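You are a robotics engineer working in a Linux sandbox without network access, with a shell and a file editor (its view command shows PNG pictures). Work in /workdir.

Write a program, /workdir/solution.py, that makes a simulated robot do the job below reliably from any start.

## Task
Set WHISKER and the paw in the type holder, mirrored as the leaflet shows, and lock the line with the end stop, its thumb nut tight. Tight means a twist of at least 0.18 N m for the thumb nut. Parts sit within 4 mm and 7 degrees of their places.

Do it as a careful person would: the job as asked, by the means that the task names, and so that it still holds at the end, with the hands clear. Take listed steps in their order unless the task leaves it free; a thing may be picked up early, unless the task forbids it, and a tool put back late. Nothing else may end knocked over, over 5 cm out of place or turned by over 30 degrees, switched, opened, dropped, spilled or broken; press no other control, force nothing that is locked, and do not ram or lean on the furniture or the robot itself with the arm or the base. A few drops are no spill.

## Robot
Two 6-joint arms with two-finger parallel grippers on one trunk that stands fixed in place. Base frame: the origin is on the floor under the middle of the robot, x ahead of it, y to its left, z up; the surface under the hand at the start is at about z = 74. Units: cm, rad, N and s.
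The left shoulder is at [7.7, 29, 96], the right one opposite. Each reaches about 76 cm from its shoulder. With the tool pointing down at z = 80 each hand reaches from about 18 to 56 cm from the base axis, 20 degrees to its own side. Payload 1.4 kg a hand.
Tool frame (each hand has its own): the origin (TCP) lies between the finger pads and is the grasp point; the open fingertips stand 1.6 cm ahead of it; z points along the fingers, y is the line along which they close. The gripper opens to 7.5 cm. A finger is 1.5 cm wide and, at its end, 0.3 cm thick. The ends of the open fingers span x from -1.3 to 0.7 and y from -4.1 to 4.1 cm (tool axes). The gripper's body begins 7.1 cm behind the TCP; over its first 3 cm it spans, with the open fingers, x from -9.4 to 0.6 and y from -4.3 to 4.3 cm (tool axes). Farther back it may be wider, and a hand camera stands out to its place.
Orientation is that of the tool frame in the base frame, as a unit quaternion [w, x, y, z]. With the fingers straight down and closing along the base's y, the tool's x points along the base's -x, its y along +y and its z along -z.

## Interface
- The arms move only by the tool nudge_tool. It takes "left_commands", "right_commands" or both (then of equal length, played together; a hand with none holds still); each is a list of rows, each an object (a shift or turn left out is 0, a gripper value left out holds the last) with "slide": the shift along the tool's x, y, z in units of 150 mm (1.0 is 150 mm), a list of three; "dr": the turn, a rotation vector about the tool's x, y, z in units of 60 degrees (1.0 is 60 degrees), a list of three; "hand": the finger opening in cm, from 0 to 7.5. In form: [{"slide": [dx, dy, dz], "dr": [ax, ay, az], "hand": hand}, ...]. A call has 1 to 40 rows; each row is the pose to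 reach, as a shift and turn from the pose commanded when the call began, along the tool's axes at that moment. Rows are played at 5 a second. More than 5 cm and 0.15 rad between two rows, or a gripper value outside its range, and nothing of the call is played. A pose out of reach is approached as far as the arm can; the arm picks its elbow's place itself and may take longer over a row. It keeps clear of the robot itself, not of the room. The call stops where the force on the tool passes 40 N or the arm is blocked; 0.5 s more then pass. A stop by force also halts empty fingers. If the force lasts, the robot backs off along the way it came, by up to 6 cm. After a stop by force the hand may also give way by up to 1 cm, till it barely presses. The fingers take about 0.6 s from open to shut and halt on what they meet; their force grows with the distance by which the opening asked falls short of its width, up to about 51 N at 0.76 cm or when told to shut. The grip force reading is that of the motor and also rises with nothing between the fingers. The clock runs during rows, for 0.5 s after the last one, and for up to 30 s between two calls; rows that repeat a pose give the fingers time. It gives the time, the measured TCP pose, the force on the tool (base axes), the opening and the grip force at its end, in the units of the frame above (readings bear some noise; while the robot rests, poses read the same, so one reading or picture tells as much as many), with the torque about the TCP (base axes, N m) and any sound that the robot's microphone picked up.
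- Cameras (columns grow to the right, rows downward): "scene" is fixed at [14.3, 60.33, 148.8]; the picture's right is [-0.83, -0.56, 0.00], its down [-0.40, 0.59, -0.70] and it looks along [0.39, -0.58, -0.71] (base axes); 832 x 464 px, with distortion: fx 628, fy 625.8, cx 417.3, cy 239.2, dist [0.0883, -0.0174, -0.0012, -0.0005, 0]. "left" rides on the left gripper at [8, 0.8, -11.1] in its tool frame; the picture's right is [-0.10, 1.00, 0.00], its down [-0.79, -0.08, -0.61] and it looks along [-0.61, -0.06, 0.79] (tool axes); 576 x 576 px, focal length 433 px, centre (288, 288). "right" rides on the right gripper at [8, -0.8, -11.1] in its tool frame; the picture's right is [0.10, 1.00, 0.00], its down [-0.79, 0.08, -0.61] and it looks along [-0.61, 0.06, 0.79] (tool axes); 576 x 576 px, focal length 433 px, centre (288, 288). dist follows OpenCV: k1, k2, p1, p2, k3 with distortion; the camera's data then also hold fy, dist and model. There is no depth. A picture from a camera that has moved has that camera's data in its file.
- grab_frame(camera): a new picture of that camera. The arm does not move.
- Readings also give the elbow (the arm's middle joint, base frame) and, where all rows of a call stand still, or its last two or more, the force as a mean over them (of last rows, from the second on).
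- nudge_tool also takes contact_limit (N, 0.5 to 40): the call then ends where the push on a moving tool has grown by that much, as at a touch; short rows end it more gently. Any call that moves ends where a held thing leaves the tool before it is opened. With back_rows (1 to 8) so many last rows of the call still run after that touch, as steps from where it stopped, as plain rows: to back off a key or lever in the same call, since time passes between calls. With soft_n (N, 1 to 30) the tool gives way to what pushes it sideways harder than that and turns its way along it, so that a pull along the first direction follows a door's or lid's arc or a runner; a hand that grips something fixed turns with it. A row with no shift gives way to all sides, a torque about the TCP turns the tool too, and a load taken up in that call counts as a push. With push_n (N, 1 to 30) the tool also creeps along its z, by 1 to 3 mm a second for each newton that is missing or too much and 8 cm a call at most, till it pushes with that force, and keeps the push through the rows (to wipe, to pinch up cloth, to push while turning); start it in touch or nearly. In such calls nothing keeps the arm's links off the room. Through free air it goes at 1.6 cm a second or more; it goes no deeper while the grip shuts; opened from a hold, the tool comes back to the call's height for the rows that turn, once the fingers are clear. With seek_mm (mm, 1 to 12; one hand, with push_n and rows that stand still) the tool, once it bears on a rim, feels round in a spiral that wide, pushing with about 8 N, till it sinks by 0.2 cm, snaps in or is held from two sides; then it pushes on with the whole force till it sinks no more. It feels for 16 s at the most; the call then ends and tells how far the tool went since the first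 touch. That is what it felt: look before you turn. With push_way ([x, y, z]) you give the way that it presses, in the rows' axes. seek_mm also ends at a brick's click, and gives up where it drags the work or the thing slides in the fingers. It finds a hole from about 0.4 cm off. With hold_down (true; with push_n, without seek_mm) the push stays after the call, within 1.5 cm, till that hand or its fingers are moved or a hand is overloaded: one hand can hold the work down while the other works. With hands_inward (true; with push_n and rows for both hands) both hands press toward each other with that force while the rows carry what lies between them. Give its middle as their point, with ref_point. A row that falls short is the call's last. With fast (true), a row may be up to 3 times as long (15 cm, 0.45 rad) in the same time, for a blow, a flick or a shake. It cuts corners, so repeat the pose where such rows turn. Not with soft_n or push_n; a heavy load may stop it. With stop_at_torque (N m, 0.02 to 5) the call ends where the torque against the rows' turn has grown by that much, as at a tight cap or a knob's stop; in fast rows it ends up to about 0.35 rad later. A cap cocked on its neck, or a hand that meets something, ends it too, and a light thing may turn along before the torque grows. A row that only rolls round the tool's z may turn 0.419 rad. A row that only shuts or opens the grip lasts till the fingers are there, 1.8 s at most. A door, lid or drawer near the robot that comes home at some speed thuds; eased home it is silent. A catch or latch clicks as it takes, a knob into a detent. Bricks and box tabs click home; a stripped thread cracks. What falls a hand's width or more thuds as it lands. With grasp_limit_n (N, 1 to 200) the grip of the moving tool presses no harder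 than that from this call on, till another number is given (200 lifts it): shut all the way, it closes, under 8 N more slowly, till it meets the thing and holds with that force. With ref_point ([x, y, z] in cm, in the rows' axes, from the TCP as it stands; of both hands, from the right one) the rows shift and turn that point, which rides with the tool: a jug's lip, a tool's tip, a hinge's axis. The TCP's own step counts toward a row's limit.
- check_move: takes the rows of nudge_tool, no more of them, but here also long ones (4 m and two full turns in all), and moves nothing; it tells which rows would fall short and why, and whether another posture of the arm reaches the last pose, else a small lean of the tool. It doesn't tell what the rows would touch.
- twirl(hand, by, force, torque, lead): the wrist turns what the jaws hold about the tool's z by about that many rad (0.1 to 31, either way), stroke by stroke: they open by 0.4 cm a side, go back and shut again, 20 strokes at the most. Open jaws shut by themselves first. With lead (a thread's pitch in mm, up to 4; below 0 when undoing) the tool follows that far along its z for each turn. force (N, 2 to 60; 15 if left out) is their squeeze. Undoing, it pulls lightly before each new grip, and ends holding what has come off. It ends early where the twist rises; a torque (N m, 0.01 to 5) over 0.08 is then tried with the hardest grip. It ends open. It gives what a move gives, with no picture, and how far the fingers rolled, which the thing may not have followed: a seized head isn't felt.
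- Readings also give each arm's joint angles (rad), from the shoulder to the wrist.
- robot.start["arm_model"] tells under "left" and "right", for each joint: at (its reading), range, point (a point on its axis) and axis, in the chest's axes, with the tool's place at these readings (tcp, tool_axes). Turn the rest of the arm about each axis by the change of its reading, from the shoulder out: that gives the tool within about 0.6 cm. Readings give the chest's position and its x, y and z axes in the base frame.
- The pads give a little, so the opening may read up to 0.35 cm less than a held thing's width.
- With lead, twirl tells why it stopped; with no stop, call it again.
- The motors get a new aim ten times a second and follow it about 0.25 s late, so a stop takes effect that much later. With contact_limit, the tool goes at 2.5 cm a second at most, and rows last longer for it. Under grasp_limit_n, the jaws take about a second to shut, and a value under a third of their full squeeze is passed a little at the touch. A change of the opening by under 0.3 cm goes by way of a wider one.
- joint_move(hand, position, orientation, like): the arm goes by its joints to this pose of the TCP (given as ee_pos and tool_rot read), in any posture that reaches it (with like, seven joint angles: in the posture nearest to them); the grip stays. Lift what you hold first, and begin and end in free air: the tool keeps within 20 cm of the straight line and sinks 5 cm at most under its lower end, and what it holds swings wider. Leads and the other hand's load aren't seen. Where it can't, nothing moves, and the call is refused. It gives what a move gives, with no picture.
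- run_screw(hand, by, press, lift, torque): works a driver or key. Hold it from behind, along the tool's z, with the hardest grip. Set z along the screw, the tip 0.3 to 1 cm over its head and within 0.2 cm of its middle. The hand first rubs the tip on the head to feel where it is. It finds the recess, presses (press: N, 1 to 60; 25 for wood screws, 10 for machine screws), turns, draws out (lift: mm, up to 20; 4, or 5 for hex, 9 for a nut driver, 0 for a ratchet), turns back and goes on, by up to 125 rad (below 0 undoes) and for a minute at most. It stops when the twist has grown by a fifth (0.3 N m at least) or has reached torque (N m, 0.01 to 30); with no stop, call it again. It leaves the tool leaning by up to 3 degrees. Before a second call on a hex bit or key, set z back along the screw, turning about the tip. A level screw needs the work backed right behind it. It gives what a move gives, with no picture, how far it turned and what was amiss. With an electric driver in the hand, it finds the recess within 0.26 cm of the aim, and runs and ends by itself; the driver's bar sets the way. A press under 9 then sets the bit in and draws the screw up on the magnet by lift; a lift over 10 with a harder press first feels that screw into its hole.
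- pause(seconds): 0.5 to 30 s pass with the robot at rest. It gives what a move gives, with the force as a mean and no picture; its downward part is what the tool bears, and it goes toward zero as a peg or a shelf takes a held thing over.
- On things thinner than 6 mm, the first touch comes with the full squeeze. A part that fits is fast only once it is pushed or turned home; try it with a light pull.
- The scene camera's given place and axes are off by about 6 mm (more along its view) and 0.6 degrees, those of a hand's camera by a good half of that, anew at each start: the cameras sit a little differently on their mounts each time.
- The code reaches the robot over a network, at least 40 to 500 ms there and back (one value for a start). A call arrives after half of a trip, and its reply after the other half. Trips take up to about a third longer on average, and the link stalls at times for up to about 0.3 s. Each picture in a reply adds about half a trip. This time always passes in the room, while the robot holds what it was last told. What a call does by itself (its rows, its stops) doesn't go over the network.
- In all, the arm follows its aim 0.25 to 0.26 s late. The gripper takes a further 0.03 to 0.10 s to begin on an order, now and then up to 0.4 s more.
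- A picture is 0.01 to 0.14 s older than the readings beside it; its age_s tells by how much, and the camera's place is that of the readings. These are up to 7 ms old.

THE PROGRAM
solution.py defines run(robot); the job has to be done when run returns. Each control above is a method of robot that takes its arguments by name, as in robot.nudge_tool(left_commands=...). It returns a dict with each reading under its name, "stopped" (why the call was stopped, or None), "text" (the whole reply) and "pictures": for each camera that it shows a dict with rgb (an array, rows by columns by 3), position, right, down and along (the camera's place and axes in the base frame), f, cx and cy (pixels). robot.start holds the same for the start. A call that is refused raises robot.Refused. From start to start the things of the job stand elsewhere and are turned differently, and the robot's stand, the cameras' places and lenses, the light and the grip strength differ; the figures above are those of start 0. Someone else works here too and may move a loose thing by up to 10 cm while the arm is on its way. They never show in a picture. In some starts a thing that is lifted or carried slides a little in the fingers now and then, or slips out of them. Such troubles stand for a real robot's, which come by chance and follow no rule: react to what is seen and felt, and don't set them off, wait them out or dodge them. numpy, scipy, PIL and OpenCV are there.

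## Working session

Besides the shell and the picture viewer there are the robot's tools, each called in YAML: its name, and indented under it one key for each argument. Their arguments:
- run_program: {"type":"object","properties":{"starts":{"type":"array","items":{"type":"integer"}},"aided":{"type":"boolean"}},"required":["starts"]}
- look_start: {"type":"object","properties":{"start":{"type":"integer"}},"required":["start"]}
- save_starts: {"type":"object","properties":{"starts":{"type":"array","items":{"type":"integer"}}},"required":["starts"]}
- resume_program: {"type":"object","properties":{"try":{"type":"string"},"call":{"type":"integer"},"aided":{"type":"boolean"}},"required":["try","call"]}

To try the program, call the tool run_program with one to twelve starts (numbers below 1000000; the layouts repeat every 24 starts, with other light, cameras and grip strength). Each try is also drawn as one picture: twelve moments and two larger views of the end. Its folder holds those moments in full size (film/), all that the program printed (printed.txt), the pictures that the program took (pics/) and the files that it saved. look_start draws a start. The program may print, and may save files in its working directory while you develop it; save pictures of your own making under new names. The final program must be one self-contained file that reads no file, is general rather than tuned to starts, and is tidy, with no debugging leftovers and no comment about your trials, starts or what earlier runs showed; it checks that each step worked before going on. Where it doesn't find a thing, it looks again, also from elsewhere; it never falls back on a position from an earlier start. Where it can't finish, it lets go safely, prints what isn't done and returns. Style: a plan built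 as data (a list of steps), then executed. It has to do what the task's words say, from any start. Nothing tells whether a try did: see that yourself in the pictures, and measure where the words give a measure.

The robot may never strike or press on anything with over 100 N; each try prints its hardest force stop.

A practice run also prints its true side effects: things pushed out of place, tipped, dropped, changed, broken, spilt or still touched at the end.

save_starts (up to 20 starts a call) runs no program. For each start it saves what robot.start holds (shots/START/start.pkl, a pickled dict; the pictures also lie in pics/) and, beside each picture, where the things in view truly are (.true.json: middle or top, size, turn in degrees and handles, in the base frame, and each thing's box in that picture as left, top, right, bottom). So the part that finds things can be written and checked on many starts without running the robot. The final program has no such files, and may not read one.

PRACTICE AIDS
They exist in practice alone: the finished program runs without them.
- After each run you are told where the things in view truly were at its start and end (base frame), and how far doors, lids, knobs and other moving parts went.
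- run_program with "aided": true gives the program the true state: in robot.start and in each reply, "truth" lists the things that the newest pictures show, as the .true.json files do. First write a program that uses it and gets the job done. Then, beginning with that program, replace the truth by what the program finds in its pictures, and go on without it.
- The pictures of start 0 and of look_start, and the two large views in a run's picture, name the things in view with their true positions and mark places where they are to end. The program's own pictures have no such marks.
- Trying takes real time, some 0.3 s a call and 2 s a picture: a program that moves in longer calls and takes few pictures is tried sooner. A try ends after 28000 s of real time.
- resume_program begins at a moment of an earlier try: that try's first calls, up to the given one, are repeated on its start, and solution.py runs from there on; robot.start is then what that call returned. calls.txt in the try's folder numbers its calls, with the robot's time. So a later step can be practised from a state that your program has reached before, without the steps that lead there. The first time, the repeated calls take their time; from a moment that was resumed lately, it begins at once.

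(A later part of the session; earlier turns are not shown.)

run_program:
  starts: [18,22,4,7]
  aided: true

```text
start 18: the program ran to its end; ended at 805 s after 447 calls; force stops 0; side effects: type i on the floor; type s on the floor; type k on the floor; type holder on the floor; picture: runs/032_start18/film.png
truly, at the start (base frame, cm): type holder middle [60.1, 15.5, 76.0], turned 69.0 degrees; brass w type middle [50.2, 10.4, 75.1], turned -14.0 degrees; brass h type middle [48.9, 24.0, 75.1], turned 22.0 degrees; brass i type middle [41.9, 26.3, 75.1], turned 76.0 degrees; brass s type middle [55.5, 31.3, 75.1], turned -5.0 degrees; brass k type middle [64.7, 33.3, 75.1], turned -163.0 degrees; brass e type middle [50.2, 15.7, 75.1], turned -169.0 degrees; brass r type middle [73.2, 25.2, 75.1], turned 128.0 degrees; brass paw type middle [54.7, 0.1, 75.1], turned -84.0 degrees; end stop middle [48.5, 29.5, 74.7], turned 104.0 degrees; thumb nut middle [48.9, 39.6, 74.8], turned 72.0 degrees; order box right front ear middle [48.0, -32.7, 74.1], turned to -0.0 degrees (shut 90.0, open 0.0); order box right side middle [48.0, -43.9, 74.1], turned to 0.0 degrees (shut 90.0, open 0.0); order box right back ear middle [48.0, -55.0, 74.1], turned to 0.0 degrees (shut 90.0, open 0.0); collar middle [45.3, -17.8, 74.8], turned 110.0 degrees; black leather ring middle [47.3, 50.5, 74.6], turned -90.0 degrees
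truly, at the end (base frame, cm): brass e type middle [43.5, 29.3, 75.1], turned -58.0 degrees; brass r type middle [55.4, 33.9, 75.1], turned 62.0 degrees; brass paw type middle [54.7, 0.1, 75.1], turned -84.0 degrees; end stop middle [45.6, 6.4, 74.7], turned -21.0 degrees; thumb nut middle [48.9, 39.6, 74.8], turned 72.0 degrees; black leather ring middle [47.3, 50.5, 74.6], turned -90.0 degrees; order box right side middle [48.0, -43.9, 74.1], turned to 0.0 degrees (shut 90.0, open 0.0); order box right front ear middle [48.0, -32.7, 74.1], turned to -0.0 degrees (shut 90.0, open 0.0); order box right back ear middle [48.0, -55.0, 74.1], turned to 0.0 degrees (shut 90.0, open 0.0); beige leather ring middle [48.8, 57.0, 74.6], turned -90.0 degrees; black leather ring middle [54.8, 44.0, 74.6], turned -90.0 degrees; collar middle [45.3, -17.8, 74.8], turned 110.0 degrees; red leather ring middle [54.8, 50.5, 74.6], turned -90.0 degrees; brown leather ring middle [48.8, 67.0, 74.6], turned -90.0 degrees; order box right lid wing middle [48.9, -66.2, 74.1], turned to 0.0 degrees (shut 90.0, open 0.0); purse middle [53.1, -17.8, 74.9], turned -86.0 degrees
truly, parts that move: order box right front ear turns from 90 (shut) to 0 (open) degrees: -0 at the start, -0 to -0 on the way, -0 at the end; order box right side turns from 90 (shut) to 0 (open) degrees: 0 at the start, 0 to 0 on the way, 0 at the end; order box right back ear turns from 90 (shut) to 0 (open) degrees: 0 at the start, 0 to 0 on the way, 0 at the end; order box inner wall turns from 90 (shut) to 0 (open) degrees: -0 at the start, -0 to -0 on the way, -0 at the end; order box wall top turns from 90 (shut) to 0 (open) degrees: -0 at the start, -0 to -0 on the way, -0 at the end; order box left front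 ear turns from 90 (shut) to 0 (open) degrees: -0 at the start, -0 to -0 on the way, -0 at the end; order box right lid wing turns from 90 (shut) to 0 (open) degrees: 0 at the start, 0 to 0 on the way, 0 at the end
: the holder isn't where it was
SETBACK
@315 set the E type t=582
@321 fetch E t=588
course strain 3.5 -> 1.5 cost 7.9 [45.3 -4.2j 49.7 +7.7j 43.1+21.8j] yaw 58 -1 span 52 []
  tow tilt 15 opening 0.55 [ 0.01 -0.04  0.13]
  towed 0.55 [ 0.07 -0.05 -0.06]
   no holder 0.29 1.21 0.60
   no holder 0.29 1.09 0.98
   no holder 0.28 0.94 0.97
   no holder 0.38 1.21 0.91
   no holder 0.32 1.88 0.90
   no holder 0.46 2.16 0.86
   no holder 0.33 0.95 0.87
set the E type: the holder wasn't found
SETBACK
@349 set the E type t=654
   no holder 0.40 0.24 1.00
   no holder 0.37 0.60 0.54
   no holder 0.37 0.34 0.95
   no holder 0.41 1.20 0.86
   no holder 0.55 0.49 0.47
@365 fetch E t=676
course strain 29.4 -> 0.0 cost 33.2 [79. +30.2j 57.6+25.5j 41. +18.4j] yaw -79 12 span 73 ['R', 'end stop']
route R 29.2 n 271 left tilt 50 skew -30 q 120 [73.83 24.11] [54.5  33.46]
  near R 0.73 0.84 [ 1.53 -0.22 -0.29] 2.9 z 73.71
  near R 0.82 1.00 [-0.34 -0.04  0.12] 0.0 z 73.83
  down [0.01 0.05 0.18] q2 0.84
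  skew 1.44 [0.76, 0.65, 0.82, 0.83]
   hold 0.98 0.68 [-0.05  0.17 -0.08] 3.3
  put 0.6 [0.55 0.13 0.21]
  near R 0.85 1.00 [ 0.05  0.28 -0.03] 5.7 z 74.27
@386 fetch E t=713
course strain 29.4 -> 0.0 cost 31.0 [79. +30.2j 57.6+25.5j 41. +18.4j] yaw -79 12 span 73 ['end stop']
route end stop 5.4 n 21 left tilt 0 skew 0 q 90 [47.87 29.27] [45.63  6.23]
  near end stop 0.91 1.00 [1.69 1.82 0.4 ] -10.3 z 74.40
  near end stop 0.96 1.00 [ 0.05 -0.31 -0.1 ] 0.1 z 74.30
  down [ 0.17 -0.04  0.09] q2 1.46
   hold 0.95 0.73 [-0.03  0.    0.07] 2.0
  put 0.6 [-0.16  0.03  0.46]
  near end stop 0.97 1.00 [-0.14  0.12  0.05] 0.5 z 74.59
@405 fetch E t=752
course strain 29.4 -> 0.0 cost 28.8 [79. +30.2j 57.6+25.5j 41. +18.4j] yaw -79 12 span 73 []
set the E type: the left arm can't reach a pose
SETBACK
@406 set the E type t=753
   no holder 0.48 2.33 1.00
   no holder 0.42 1.19 0.98
   no holder 0.48 1.19 0.63
   no holder 0.35 1.78 0.85
   no holder 0.45 2.05 1.00
set the E type: the holder wasn't found
SETBACK
   no holder 0.47 2.64 1.00
   no holder 0.44 1.00 0.96
   no holder 0.48 1.05 0.64
   no holder 0.48 2.57 1.00
   no holder 0.46 1.21 0.97
   no holder 0.44 1.23 0.62
   no holder 0.42 2.04 0.95
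   no holder 0.44 2.53 1.00
leaving the bench: the holder wasn't found
not done: set the E type
not done: set the R type
not done: set the paw type
not done: set the end stop over the stud
not done: put the thumb nut on the stud
not done: tighten the thumb nut
not done: check the line

start 22: the program ran to its end; ended at 1929 s after 854 calls; force stops 0; side effects: none; picture: runs/032_start22/film.png
truly, at the start (base frame, cm): type holder middle [57.2, 3.3, 76.0], turned -88.0 degrees; brass w type middle [43.9, 20.2, 75.1], turned 130.0 degrees; brass h type middle [54.3, -15.7, 75.1], turned -43.0 degrees; brass i type middle [49.2, -10.4, 75.1], turned 108.0 degrees; brass s type middle [64.6, 1.1, 75.1], turned -127.0 degrees; brass k type middle [59.0, 19.1, 75.1], turned -164.0 degrees; brass e type middle [45.5, 14.0, 75.1], turned -2.0 degrees; brass r type middle [46.6, 0.3, 75.1], turned -126.0 degrees; brass paw type middle [45.2, -4.3, 75.1], turned -43.0 degrees; end stop middle [69.5, 5.8, 74.7], turned -59.0 degrees; thumb nut middle [50.0, 24.3, 74.8], turned 142.0 degrees; order box right front ear middle [43.0, -42.7, 74.1], turned to -0.0 degrees (shut 90.0, open 0.0); black leather ring middle [49.8, 34.0, 74.6], turned -90.0 degrees; black leather ring middle [42.3, 40.5, 74.6], turned -90.0 degrees; order box right side middle [43.0, -53.9, 74.1], turned to 0.0 degrees (shut 90.0, open 0.0); collar middle [40.3, -27.8, 74.8], turned 110.0 degrees
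truly, at the end (base frame, cm): type holder middle [42.5, 15.3, 76.0], turned -72.0 degrees; brass w type middle [44.7, 8.4, 76.3], turned -72.0 degrees; brass h type middle [44.2, 10.3, 76.3], turned -72.0 degrees; brass i type middle [43.7, 11.6, 76.3], turned 108.0 degrees; brass s type middle [43.3, 12.8, 76.3], turned -72.0 degrees; brass k type middle [42.9, 14.2, 76.3], turned -72.0 degrees; brass e type middle [42.4, 15.6, 76.3], turned -72.0 degrees; brass r type middle [42.0, 17.0, 76.3], turned -72.0 degrees; brass paw type middle [41.4, 18.8, 76.3], turned -72.0 degrees; end stop middle [40.4, 21.9, 75.9], turned -72.0 degrees; thumb nut middle [40.2, 22.6, 77.4], turned 97.0 degrees; black leather ring middle [42.3, 40.5, 74.6], turned -90.0 degrees; collar middle [40.3, -27.8, 74.8], turned 110.0 degrees; order box right front ear middle [43.0, -42.7, 74.1], turned to -0.0 degrees (shut 90.0, open 0.0); beige leather ring middle [43.8, 47.0, 74.6], turned -90.0 degrees; order box right side middle [43.0, -53.9, 74.1], turned to 0.0 degrees (shut 90.0, open 0.0)
truly, parts that move: order box right front ear turns from 90 (shut) to 0 (open) degrees: -0 at the start, -0 to -0 on the way, -0 at the end; order box right side turns from 90 (shut) to 0 (open) degrees: 0 at the start, 0 to 0 on the way, 0 at the end; order box wall top turns from 90 (shut) to 0 (open) degrees: -0 at the start, -0 to -0 on the way, -0 at the end; order box front wall turns from 90 (shut) to 0 (open) degrees: -0 at the start, -0 to -0 on the way, -0 at the end; order box inner wall turns from 90 (shut) to 0 (open) degrees: -0 at the start, -0 to -0 on the way, -0 at the end
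, 'type holder': ([42.6, 15.0, 76.0], -72.0)}
  nut 0.91 [ 0.14  0.01 -0.09] [-0.15 -0.01 -0.31] {'thumb nut': ([40.2, 22.3, 77.6], -42.0), 'type holder': ([42.6, 15.1, 76.0], -72.0)}
  nut 0.89 [0.12 0.01 0.  ] [-0.16  0.08 -0.3 ] {'thumb nut': ([40.1, 22.3, 77.6], 108.0), 'type holder': ([42.5, 15.1, 76.0], -72.0)}
  nut 0.86 [ 0.11 -0.01 -0.08] [-0.31  0.02 -0.39] {'thumb nut': ([39.9, 22.4, 77.5], -101.0), 'type holder': ([42.4, 15.1, 76.0], -71.0)}
  nut 0.89 [ 0.13 -0.04 -0.04] [-0.34 -0.01 -0.43] {'thumb nut': ([39.9, 22.4, 77.5], 48.0), 'type holder': ([42.4, 15.1, 76.0], -71.0)}
  nut 0.87 [ 0.05 -0.24 -0.07] [-0.32 -0.07 -0.5 ] {'thumb nut': ([40.0, 22.4, 77.4], -162.0), 'type holder': ([42.4, 15.1, 76.0], -71.0)}
    twist 0.10 [0.07, 0.05, 0.01] [-0.5, 0.0, 9.2] 2.53
    twist 0.09 [0.13, 0.06, -0.02] [0.8, -0.5, 9.4] 2.53
   !! 830 stopped in row 27 (left hand): the held thing left the tool; the commanded pose is now the measured one ["left joints allow a turn about the tool's z of: [0.524, -3.665]", 'stopped in row 27 (left hand): the held thing left the tool; the commanded pose is now the measured one']
tighten the thumb nut: the left arm was stopped
SETBACK
@830 tighten the thumb nut t=1880
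   !! 831 stopped in row 2 (left hand): the held thing left the tool; the commanded pose is now the measured one ["left joints allow a turn about the tool's z of: [0.524, -3.665]", 'stopped in row 2 (left hand): the held thing left the tool; the commanded pose is now the measured one']
  nut 0.91 [ 0.13  0.26 -0.05] [ 0.13  0.26 -0.05] {'thumb nut': ([40.2, 22.6, 77.4], 108.0), 'type holder': ([42.5, 15.3, 76.0], -72.0)}
  nut 0.91 [-0.1  -0.06  0.01] [-0.1  -0.06  0.01] {'thumb nut': ([40.2, 22.6, 77.4], 108.0), 'type holder': ([42.5, 15.3, 76.0], -72.0)}
    twist 0.27 [0.09, 0.33, 0.26] [-1.0, -0.8, 9.2] 2.51
    twist 0.37 [0.15, 0.37, 0.32] [0.5, -1.2, 9.9] 2.52
@850 check the line t=1919
  END W 0.75 [ 0.02  0.05 -0.02] [ 0.68  0.85 -0.36]
  END H 0.80 [0.04 0.05 0.02] [ 0.62  0.14 -0.23]
  END I 0.68 [-0.01  0.03  0.04] [0.58 0.76 0.07]
  END S 0.69 [ 0.02  0.02 -0.02] [ 0.3   0.51 -0.22]
  END K 0.67 [-0.01  0.01  0.03] [0.67 0.88 0.14]
  END E 0.68 [-0.03 -0.    0.01] [ 0.67  0.9  -0.38]
  END R 0.83 [ 0.06 -0.04 -0.02] [-0.18 -0.38 -0.08]
  END paw 0.87 [-0.01  0.   -0.05] [ 0.1  -1.35 -0.09]
  END end stop 0.87 [-0.13 -0.05 -0.05] [ 0.08  0.26 -0.28]
  END thumb nut 0.73 [ 0.02 -0.    0.03] [ 0.43  0.27 -0.  ]
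done: the line is set and locked

start 4: the program ran to its end; ended at 1101 s after 625 calls; force stops 0; side effects: none; picture: runs/032_start4/film.png
truly, at the start (base frame, cm): type holder middle [40.5, 14.8, 76.0], turned -111.0 degrees; brass w type middle [28.4, 35.9, 75.1], turned 47.0 degrees; brass h type middle [52.3, 14.2, 75.1], turned 179.0 degrees; brass i type middle [28.8, 28.0, 75.1], turned 22.0 degrees; brass k type middle [52.9, 32.2, 75.1], turned 89.0 degrees; brass e type middle [44.9, -1.9, 75.1], turned 121.0 degrees; brass r type middle [44.0, 30.2, 75.1], turned 138.0 degrees; brass paw type middle [31.2, 6.1, 75.1], turned -109.0 degrees; end stop middle [52.2, 19.1, 74.7], turned -122.0 degrees; thumb nut middle [38.6, -1.7, 74.8], turned -64.0 degrees; order box right side middle [33.0, -38.9, 74.1], turned to 0.0 degrees (shut 90.0, open 0.0); order box right back ear middle [33.0, -50.0, 74.1], turned to 0.0 degrees (shut 90.0, open 0.0); order box right front ear middle [33.0, -27.7, 74.1], turned to -0.0 degrees (shut 90.0, open 0.0); order box middle [44.8, -38.9, 74.1], turned 180.0 degrees; order box back wall middle [44.8, -50.1, 74.1], turned to -0.0 degrees (shut 90.0, open 0.0); order box right lid wing middle [33.9, -61.2, 74.1], turned to 0.0 degrees (shut 90.0, open 0.0)
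truly, at the end (base frame, cm): type holder middle [39.4, 10.6, 76.0], turned -112.0 degrees; brass w type middle [36.7, 3.9, 76.3], turned -112.0 degrees; brass h type middle [37.4, 5.7, 76.3], turned -112.0 degrees; brass i type middle [37.9, 7.0, 76.3], turned 68.0 degrees; brass s type middle [38.4, 8.2, 76.3], turned -112.0 degrees; brass k type middle [38.9, 9.6, 76.3], turned -112.0 degrees; brass e type middle [39.5, 10.9, 76.3], turned -112.0 degrees; brass r type middle [40.1, 12.2, 76.3], turned -112.0 degrees; brass paw type middle [40.8, 14.0, 76.3], turned -112.0 degrees; end stop middle [41.9, 16.8, 75.9], turned -112.0 degrees; thumb nut middle [42.2, 17.7, 78.0], turned -99.0 degrees; order box right side middle [33.0, -38.9, 74.1], turned to 0.0 degrees (shut 90.0, open 0.0); order box right back ear middle [33.0, -50.0, 74.1], turned to 0.0 degrees (shut 90.0, open 0.0); order box right front ear middle [33.0, -27.7, 74.1], turned to -0.0 degrees (shut 90.0, open 0.0); black leather ring middle [32.3, 55.5, 74.6], turned -90.0 degrees; black leather ring middle [39.8, 49.0, 74.6], turned -90.0 degrees
truly, parts that move: order box right side turns from 90 (shut) to 0 (open) degrees: 0 at the start, 0 to 0 on the way, 0 at the end; order box right back ear turns from 90 (shut) to 0 (open) degrees: 0 at the start, 0 to 0 on the way, 0 at the end; order box right front ear turns from 90 (shut) to 0 (open) degrees: -0 at the start, -0 to -0 on the way, -0 at the end; order box back wall turns from 90 (shut) to 0 (open) degrees: -0 at the start, -0 to -0 on the way, -0 at the end; order box right lid wing turns from 90 (shut) to 0 (open) degrees: 0 at the start, 0 to 0 on the way, 0 at the end; order box inner wall turns from 90 (shut) to 0 (open) degrees: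 -0 at the start, -0 to -0 on the way, -0 at the end; order box front wall turns from 90 (shut) to 0 (open) degrees: -0 at the start, -0 to -0 on the way, -0 at the end; order box left front ear turns from 90 (shut) to 0 (open) degrees: -0 at the start, -0 to -0 on the way, -0 at the end
1 3.1 [-0.1  -0.03 -0.09] | at [0.16 0.35 1.76] [ 0.2 -0.1 -0.1] | err [ 0.14 -0.16  0.36]
   hold 0.90 0.66 [-0.02 -0.   -0.02] 1.4 | holder 0.79 3.3 [-0.1   0.01 -0.07] | at [0.16 0.38 1.75] [ 0.8 -0.4  0.1] | err [ 0.14 -0.14  0.35]
   hold 0.89 0.67 [-0.03 -0.01 -0.02] 1.9 | holder 0.81 3.2 [-0.06 -0.01 -0.05] | at [0.15 0.34 1.78] [ 1.  -0.9  0.2] | err [ 0.13 -0.17  0.38]
   hold 0.88 0.67 [-0.02 -0.   -0.02] 1.8 | holder 0.83 2.9 [ 0.04  0.05 -0.07] | at [-0.02  0.31  1.8 ] [ 1.6 -1.3 -0.1] | err [ 0.06 -0.17  0.4 ]
   hold 0.88 0.67 [-0.05 -0.    0.02] 1.5 | holder 0.84 2.8 [0.27 0.08 0.08] | at [-0.29 -0.15  1.99] [-0.6 -0.2  0. ] | err [ 0.05 -0.21  0.39]
   hold 0.88 0.67 [-0.04 -0.    0.01] 1.3 | holder 0.84 2.7 [ 0.    0.   -0.02] | at [-0.05 -0.19  2.14] [-0.3  0.1  0. ] | err [ 0.06 -0.23  0.44]
   hold 0.91 0.65 [-0.06  0.    0.01] 1.4 | holder 0.80 2.8 [-0.03  0.02 -0.05] | at [-0.   -0.18  1.02] [-0.2 -0.   0.2] | err [ 0.02 -0.25  0.42]
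   hold 0.92 0.65 [-0.05  0.    0.03] 1.2 | holder 0.77 2.8 [-0.12  0.02 -0.02] | at [ 0.08 -0.19  1.02] [-0.2  0.2  0.2] | err [ 0.1  -0.26  0.42]
   hold 0.92 0.65 [-0.04  0.    0.02] 0.9 | holder 0.80 2.7 [ 0.01  0.01 -0.  ] | at [ 0.02 -0.21  1.  ] [-0.6  0.1  0.1] | err [ 0.05 -0.28  0.4 ]
   hold 0.92 0.65 [-0.03  0.    0.02] 0.8 | holder 0.80 2.8 [ 0.01  0.   -0.02] | at [ 0.02 -0.23  0.99] [-0.6  0.1  0.2] | err [ 0.05 -0.3   0.39]
put the thumb nut on the stud: the thumb nut doesn't go in
SETBACK
@518 put the thumb nut on the stud t=921
   !! 522 stopped in row 5 (left hand): the held thing left the tool; the commanded pose is now the measured one ["left joints allow a turn about the tool's z of: [1.92, -2.094]", 'stopped in row 5 (left hand): the held thing left the tool; the commanded pose is now the measured one']
put the thumb nut on the stud: the left arm was stopped on its way
SETBACK
@522 put the thumb nut on the stud t=926
  put 0.6 [ 0.41  0.14 -0.59]
  put 1.2 [ 0.42  0.12 -0.65]
  near thumb nut 0.00 1.00 [-0.41  0.96 -0.04] -0.0 z 73.38
put the thumb nut on the stud: the thumb nut isn't where it was
SETBACK
@536 put the thumb nut on the stud t=950
@542 fetch thumb nut t=956
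put the thumb nut on the stud: the thumb nut wasn't found
SETBACK
@590 put the thumb nut on the stud t=1048
@596 fetch thumb nut t=1058
put the thumb nut on the stud: no arm can bring the thumb nut to its place
SETBACK
not done: put the thumb nut on the stud
not done: tighten the thumb nut
not done: check the line

start 7: the program ran to its end; ended at 672 s after 359 calls; force stops 0; side effects: none; picture: runs/032_start7/film.png
truly, at the start (base frame, cm): type holder middle [55.6, 23.7, 76.0], turned 1.0 degrees; brass w type middle [40.8, 32.9, 75.1], turned -166.0 degrees; brass h type middle [57.6, 15.2, 75.1], turned -68.0 degrees; brass i type middle [66.0, 5.5, 75.1], turned -89.0 degrees; brass s type middle [49.0, 5.7, 75.1], turned 178.0 degrees; brass k type middle [39.0, 45.1, 75.1], turned -111.0 degrees; brass e type middle [54.0, 15.9, 75.1], turned -91.0 degrees; brass r type middle [32.3, 42.5, 75.1], turned -168.0 degrees; brass paw type middle [37.3, -9.5, 75.1], turned 67.0 degrees; end stop middle [48.0, 13.0, 74.7], turned -43.0 degrees; thumb nut middle [58.2, 31.3, 74.8], turned 157.0 degrees; collar middle [35.3, -17.8, 74.8], turned 110.0 degrees; black leather ring middle [44.8, 44.0, 74.6], turned -90.0 degrees; purse middle [43.1, -17.8, 74.9], turned -86.0 degrees; black leather ring middle [37.3, 50.5, 74.6], turned -90.0 degrees; red leather ring middle [44.8, 50.5, 74.6], turned -90.0 degrees
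truly, at the end (base frame, cm): type holder middle [42.2, 24.8, 76.0], turned -7.0 degrees; brass w type middle [49.3, 24.0, 76.3], turned -7.0 degrees; brass h type middle [47.3, 24.2, 76.3], turned -7.0 degrees; brass i type middle [45.9, 24.4, 76.3], turned -7.0 degrees; brass s type middle [44.6, 24.5, 76.3], turned 174.0 degrees; brass k type middle [42.7, 24.8, 76.3], turned -7.0 degrees; brass e type middle [54.0, 15.9, 75.1], turned -91.0 degrees; brass r type middle [32.3, 42.5, 75.1], turned -168.0 degrees; brass paw type middle [37.3, -9.5, 75.1], turned 67.0 degrees; end stop middle [48.0, 13.0, 74.7], turned -43.0 degrees; thumb nut middle [58.2, 31.3, 74.8], turned 157.0 degrees; order box right side middle [38.0, -43.9, 74.1], turned to 0.0 degrees (shut 90.0, open 0.0); order box right front ear middle [38.0, -32.7, 74.1], turned to -0.0 degrees (shut 90.0, open 0.0); black leather ring middle [37.3, 50.5, 74.6], turned -90.0 degrees; black leather ring middle [44.8, 44.0, 74.6], turned -90.0 degrees; order box right back ear middle [38.0, -55.0, 74.1], turned to 0.0 degrees (shut 90.0, open 0.0)
truly, parts that move: order box right front ear turns from 90 (shut) to 0 (open) degrees: -0 at the start, -0 to -0 on the way, -0 at the end; order box right side turns from 90 (shut) to 0 (open) degrees: 0 at the start, 0 to 0 on the way, 0 at the end; order box right back ear turns from 90 (shut) to 0 (open) degrees: 0 at the start, 0 to 0 on the way, 0 at the end
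.25]
   hold 0.95 0.61 [-0.  0. -0.] 0.1 | holder 0.66 3.0 [ 0.02 -0.29  0.05] | at [-1.35  0.26  2.92] [0.2 0.4 0.4] | err [ 0.26  0.12 -0.23]
   hold 0.89 0.61 [-0.01 -0.01  0.01] 0.2 | holder 0.67 3.1 [ 0.01  0.09 -0.01] | at [-1.34 -0.08  1.74] [0.4 0.  0. ] | err [ 0.34  0.1  -0.21]
   hold 0.89 0.61 [-0.05 -0.    0.03] 0.7 | holder 0.69 3.0 [ 0.    0.09 -0.01] | at [-1.39 -0.02  0.43] [ 0.5  0.2 -0.3] | err [ 0.3   0.05 -0.22]
   hold 0.92 0.60 [-0.05  0.    0.06] 0.2 | holder 0.70 2.5 [0.02 0.04 0.03] | at [-1.48 -0.01  0.09] [-0.1  0.2 -0.1] | err [ 0.31  0.08 -0.26]
   hold 0.92 0.60 [-0.05  0.    0.07] 0.1 | holder 0.71 3.2 [ 0.14 -0.06  0.01] | at [-0.29  0.03  0.08] [-0.2  2.4 -0.1] | err [ 0.19  0.06 -0.17]
   !! 283 None ["left hand out of reach, approached as far as the arm can: row 1 (row 1: the arm can't take that pose from this posture; short by 0.0 cm and 0.052 rad)", "left joints allow a turn about the tool's z of: [2.094, -2.094]"]
  SET K 0.88 0.67 [-0.45  0.04 -0.01] [-0.2   0.56 -0.35] | err [0.03 0.07 0.04]
  near K 0.95 1.00 [ 0.08 -0.13 -0.21] -0.5 z 75.17
  down [ 1.6  -0.16  0.26] q2 1.57
  down [ 1.51 -0.22  0.14] q2 1.58
  down [ 1.31 -0.24  0.23] q2 1.59
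  down [ 1.44 -0.3   0.37] q2 1.58
  down [ 1.47 -0.22  0.21] q2 1.58
  down [ 1.56 -0.29  0.19] q2 1.57
   hold 0.94 0.84 [-0.03 -0.02  0.01] 1.5 | holder 0.64 3.9 [0. 0. 0.] | at [-0.43 -0.03 -0.11] [ 0.2  0.4 -0.8] | err [ 0.05 -0.01 -0.16]
   hold 0.93 0.84 [ 0.02 -0.   -0.03] 0.2 | holder 0.72 3.7 [ 0.25  0.04 -0.07] | at [-0.43 -0.02  0.2 ] [ 0.3  5.5 -0.4] | err [ 0.05  0.   -0.05]
  SET K 0.00 0.70 [-0.43  0.    0.  ] [0. 0. 0.] | err [ 0.16 -0.06  0.05]
set the K type: the K doesn't show where it was let go
SETBACK
@304 set the K type t=604
@310 fetch K t=611
set the K type: no arm can bring the K to its place
SETBACK
@322 set the K type t=631
@328 fetch K t=639
set the K type: no arm can bring the K to its place
SETBACK
@328 set the K type t=639
@334 fetch K t=645
set the K type: no arm can bring the K to its place
SETBACK
@334 set the K type t=645
@340 fetch K t=651
set the K type: no arm can bring the K to its place
SETBACK
@340 set the K type t=651
@346 fetch K t=656
set the K type: no arm can bring the K to its place
SETBACK
not done: set the K type
not done: set the E type
not done: set the R type
not done: set the paw type
not done: set the end stop over the stud
not done: put the thumb nut on the stud
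not done: tighten the thumb nut
not done: check the line
```

```bash
cd /workdir; ls; wc -l src/*; ls runs | tail -20
```

```text
exp
pics
runs
shots
solution.py
src
start0
tools
view
  156 src/a_base.py
   82 src/b_things.py
  202 src/c_view.py
  263 src/d_arm.py
  199 src/e_find.py
  215 src/f_bench.py
  197 src/g_plan.py
  221 src/h_hold.py
   42 src/i_tow.py
   93 src/j_nut.py
  165 src/k_job.py
   64 src/z_dev.py
 1899 total
020_start21
021_start21
022_start21
023_start21
024_start21
025_start21
026_start21
027_start21
028_start21
029_start21
030_start18
030_start22
031_start10
031_start18
031_start22
031_start3
032_start18
032_start22
032_start4
032_start7
```

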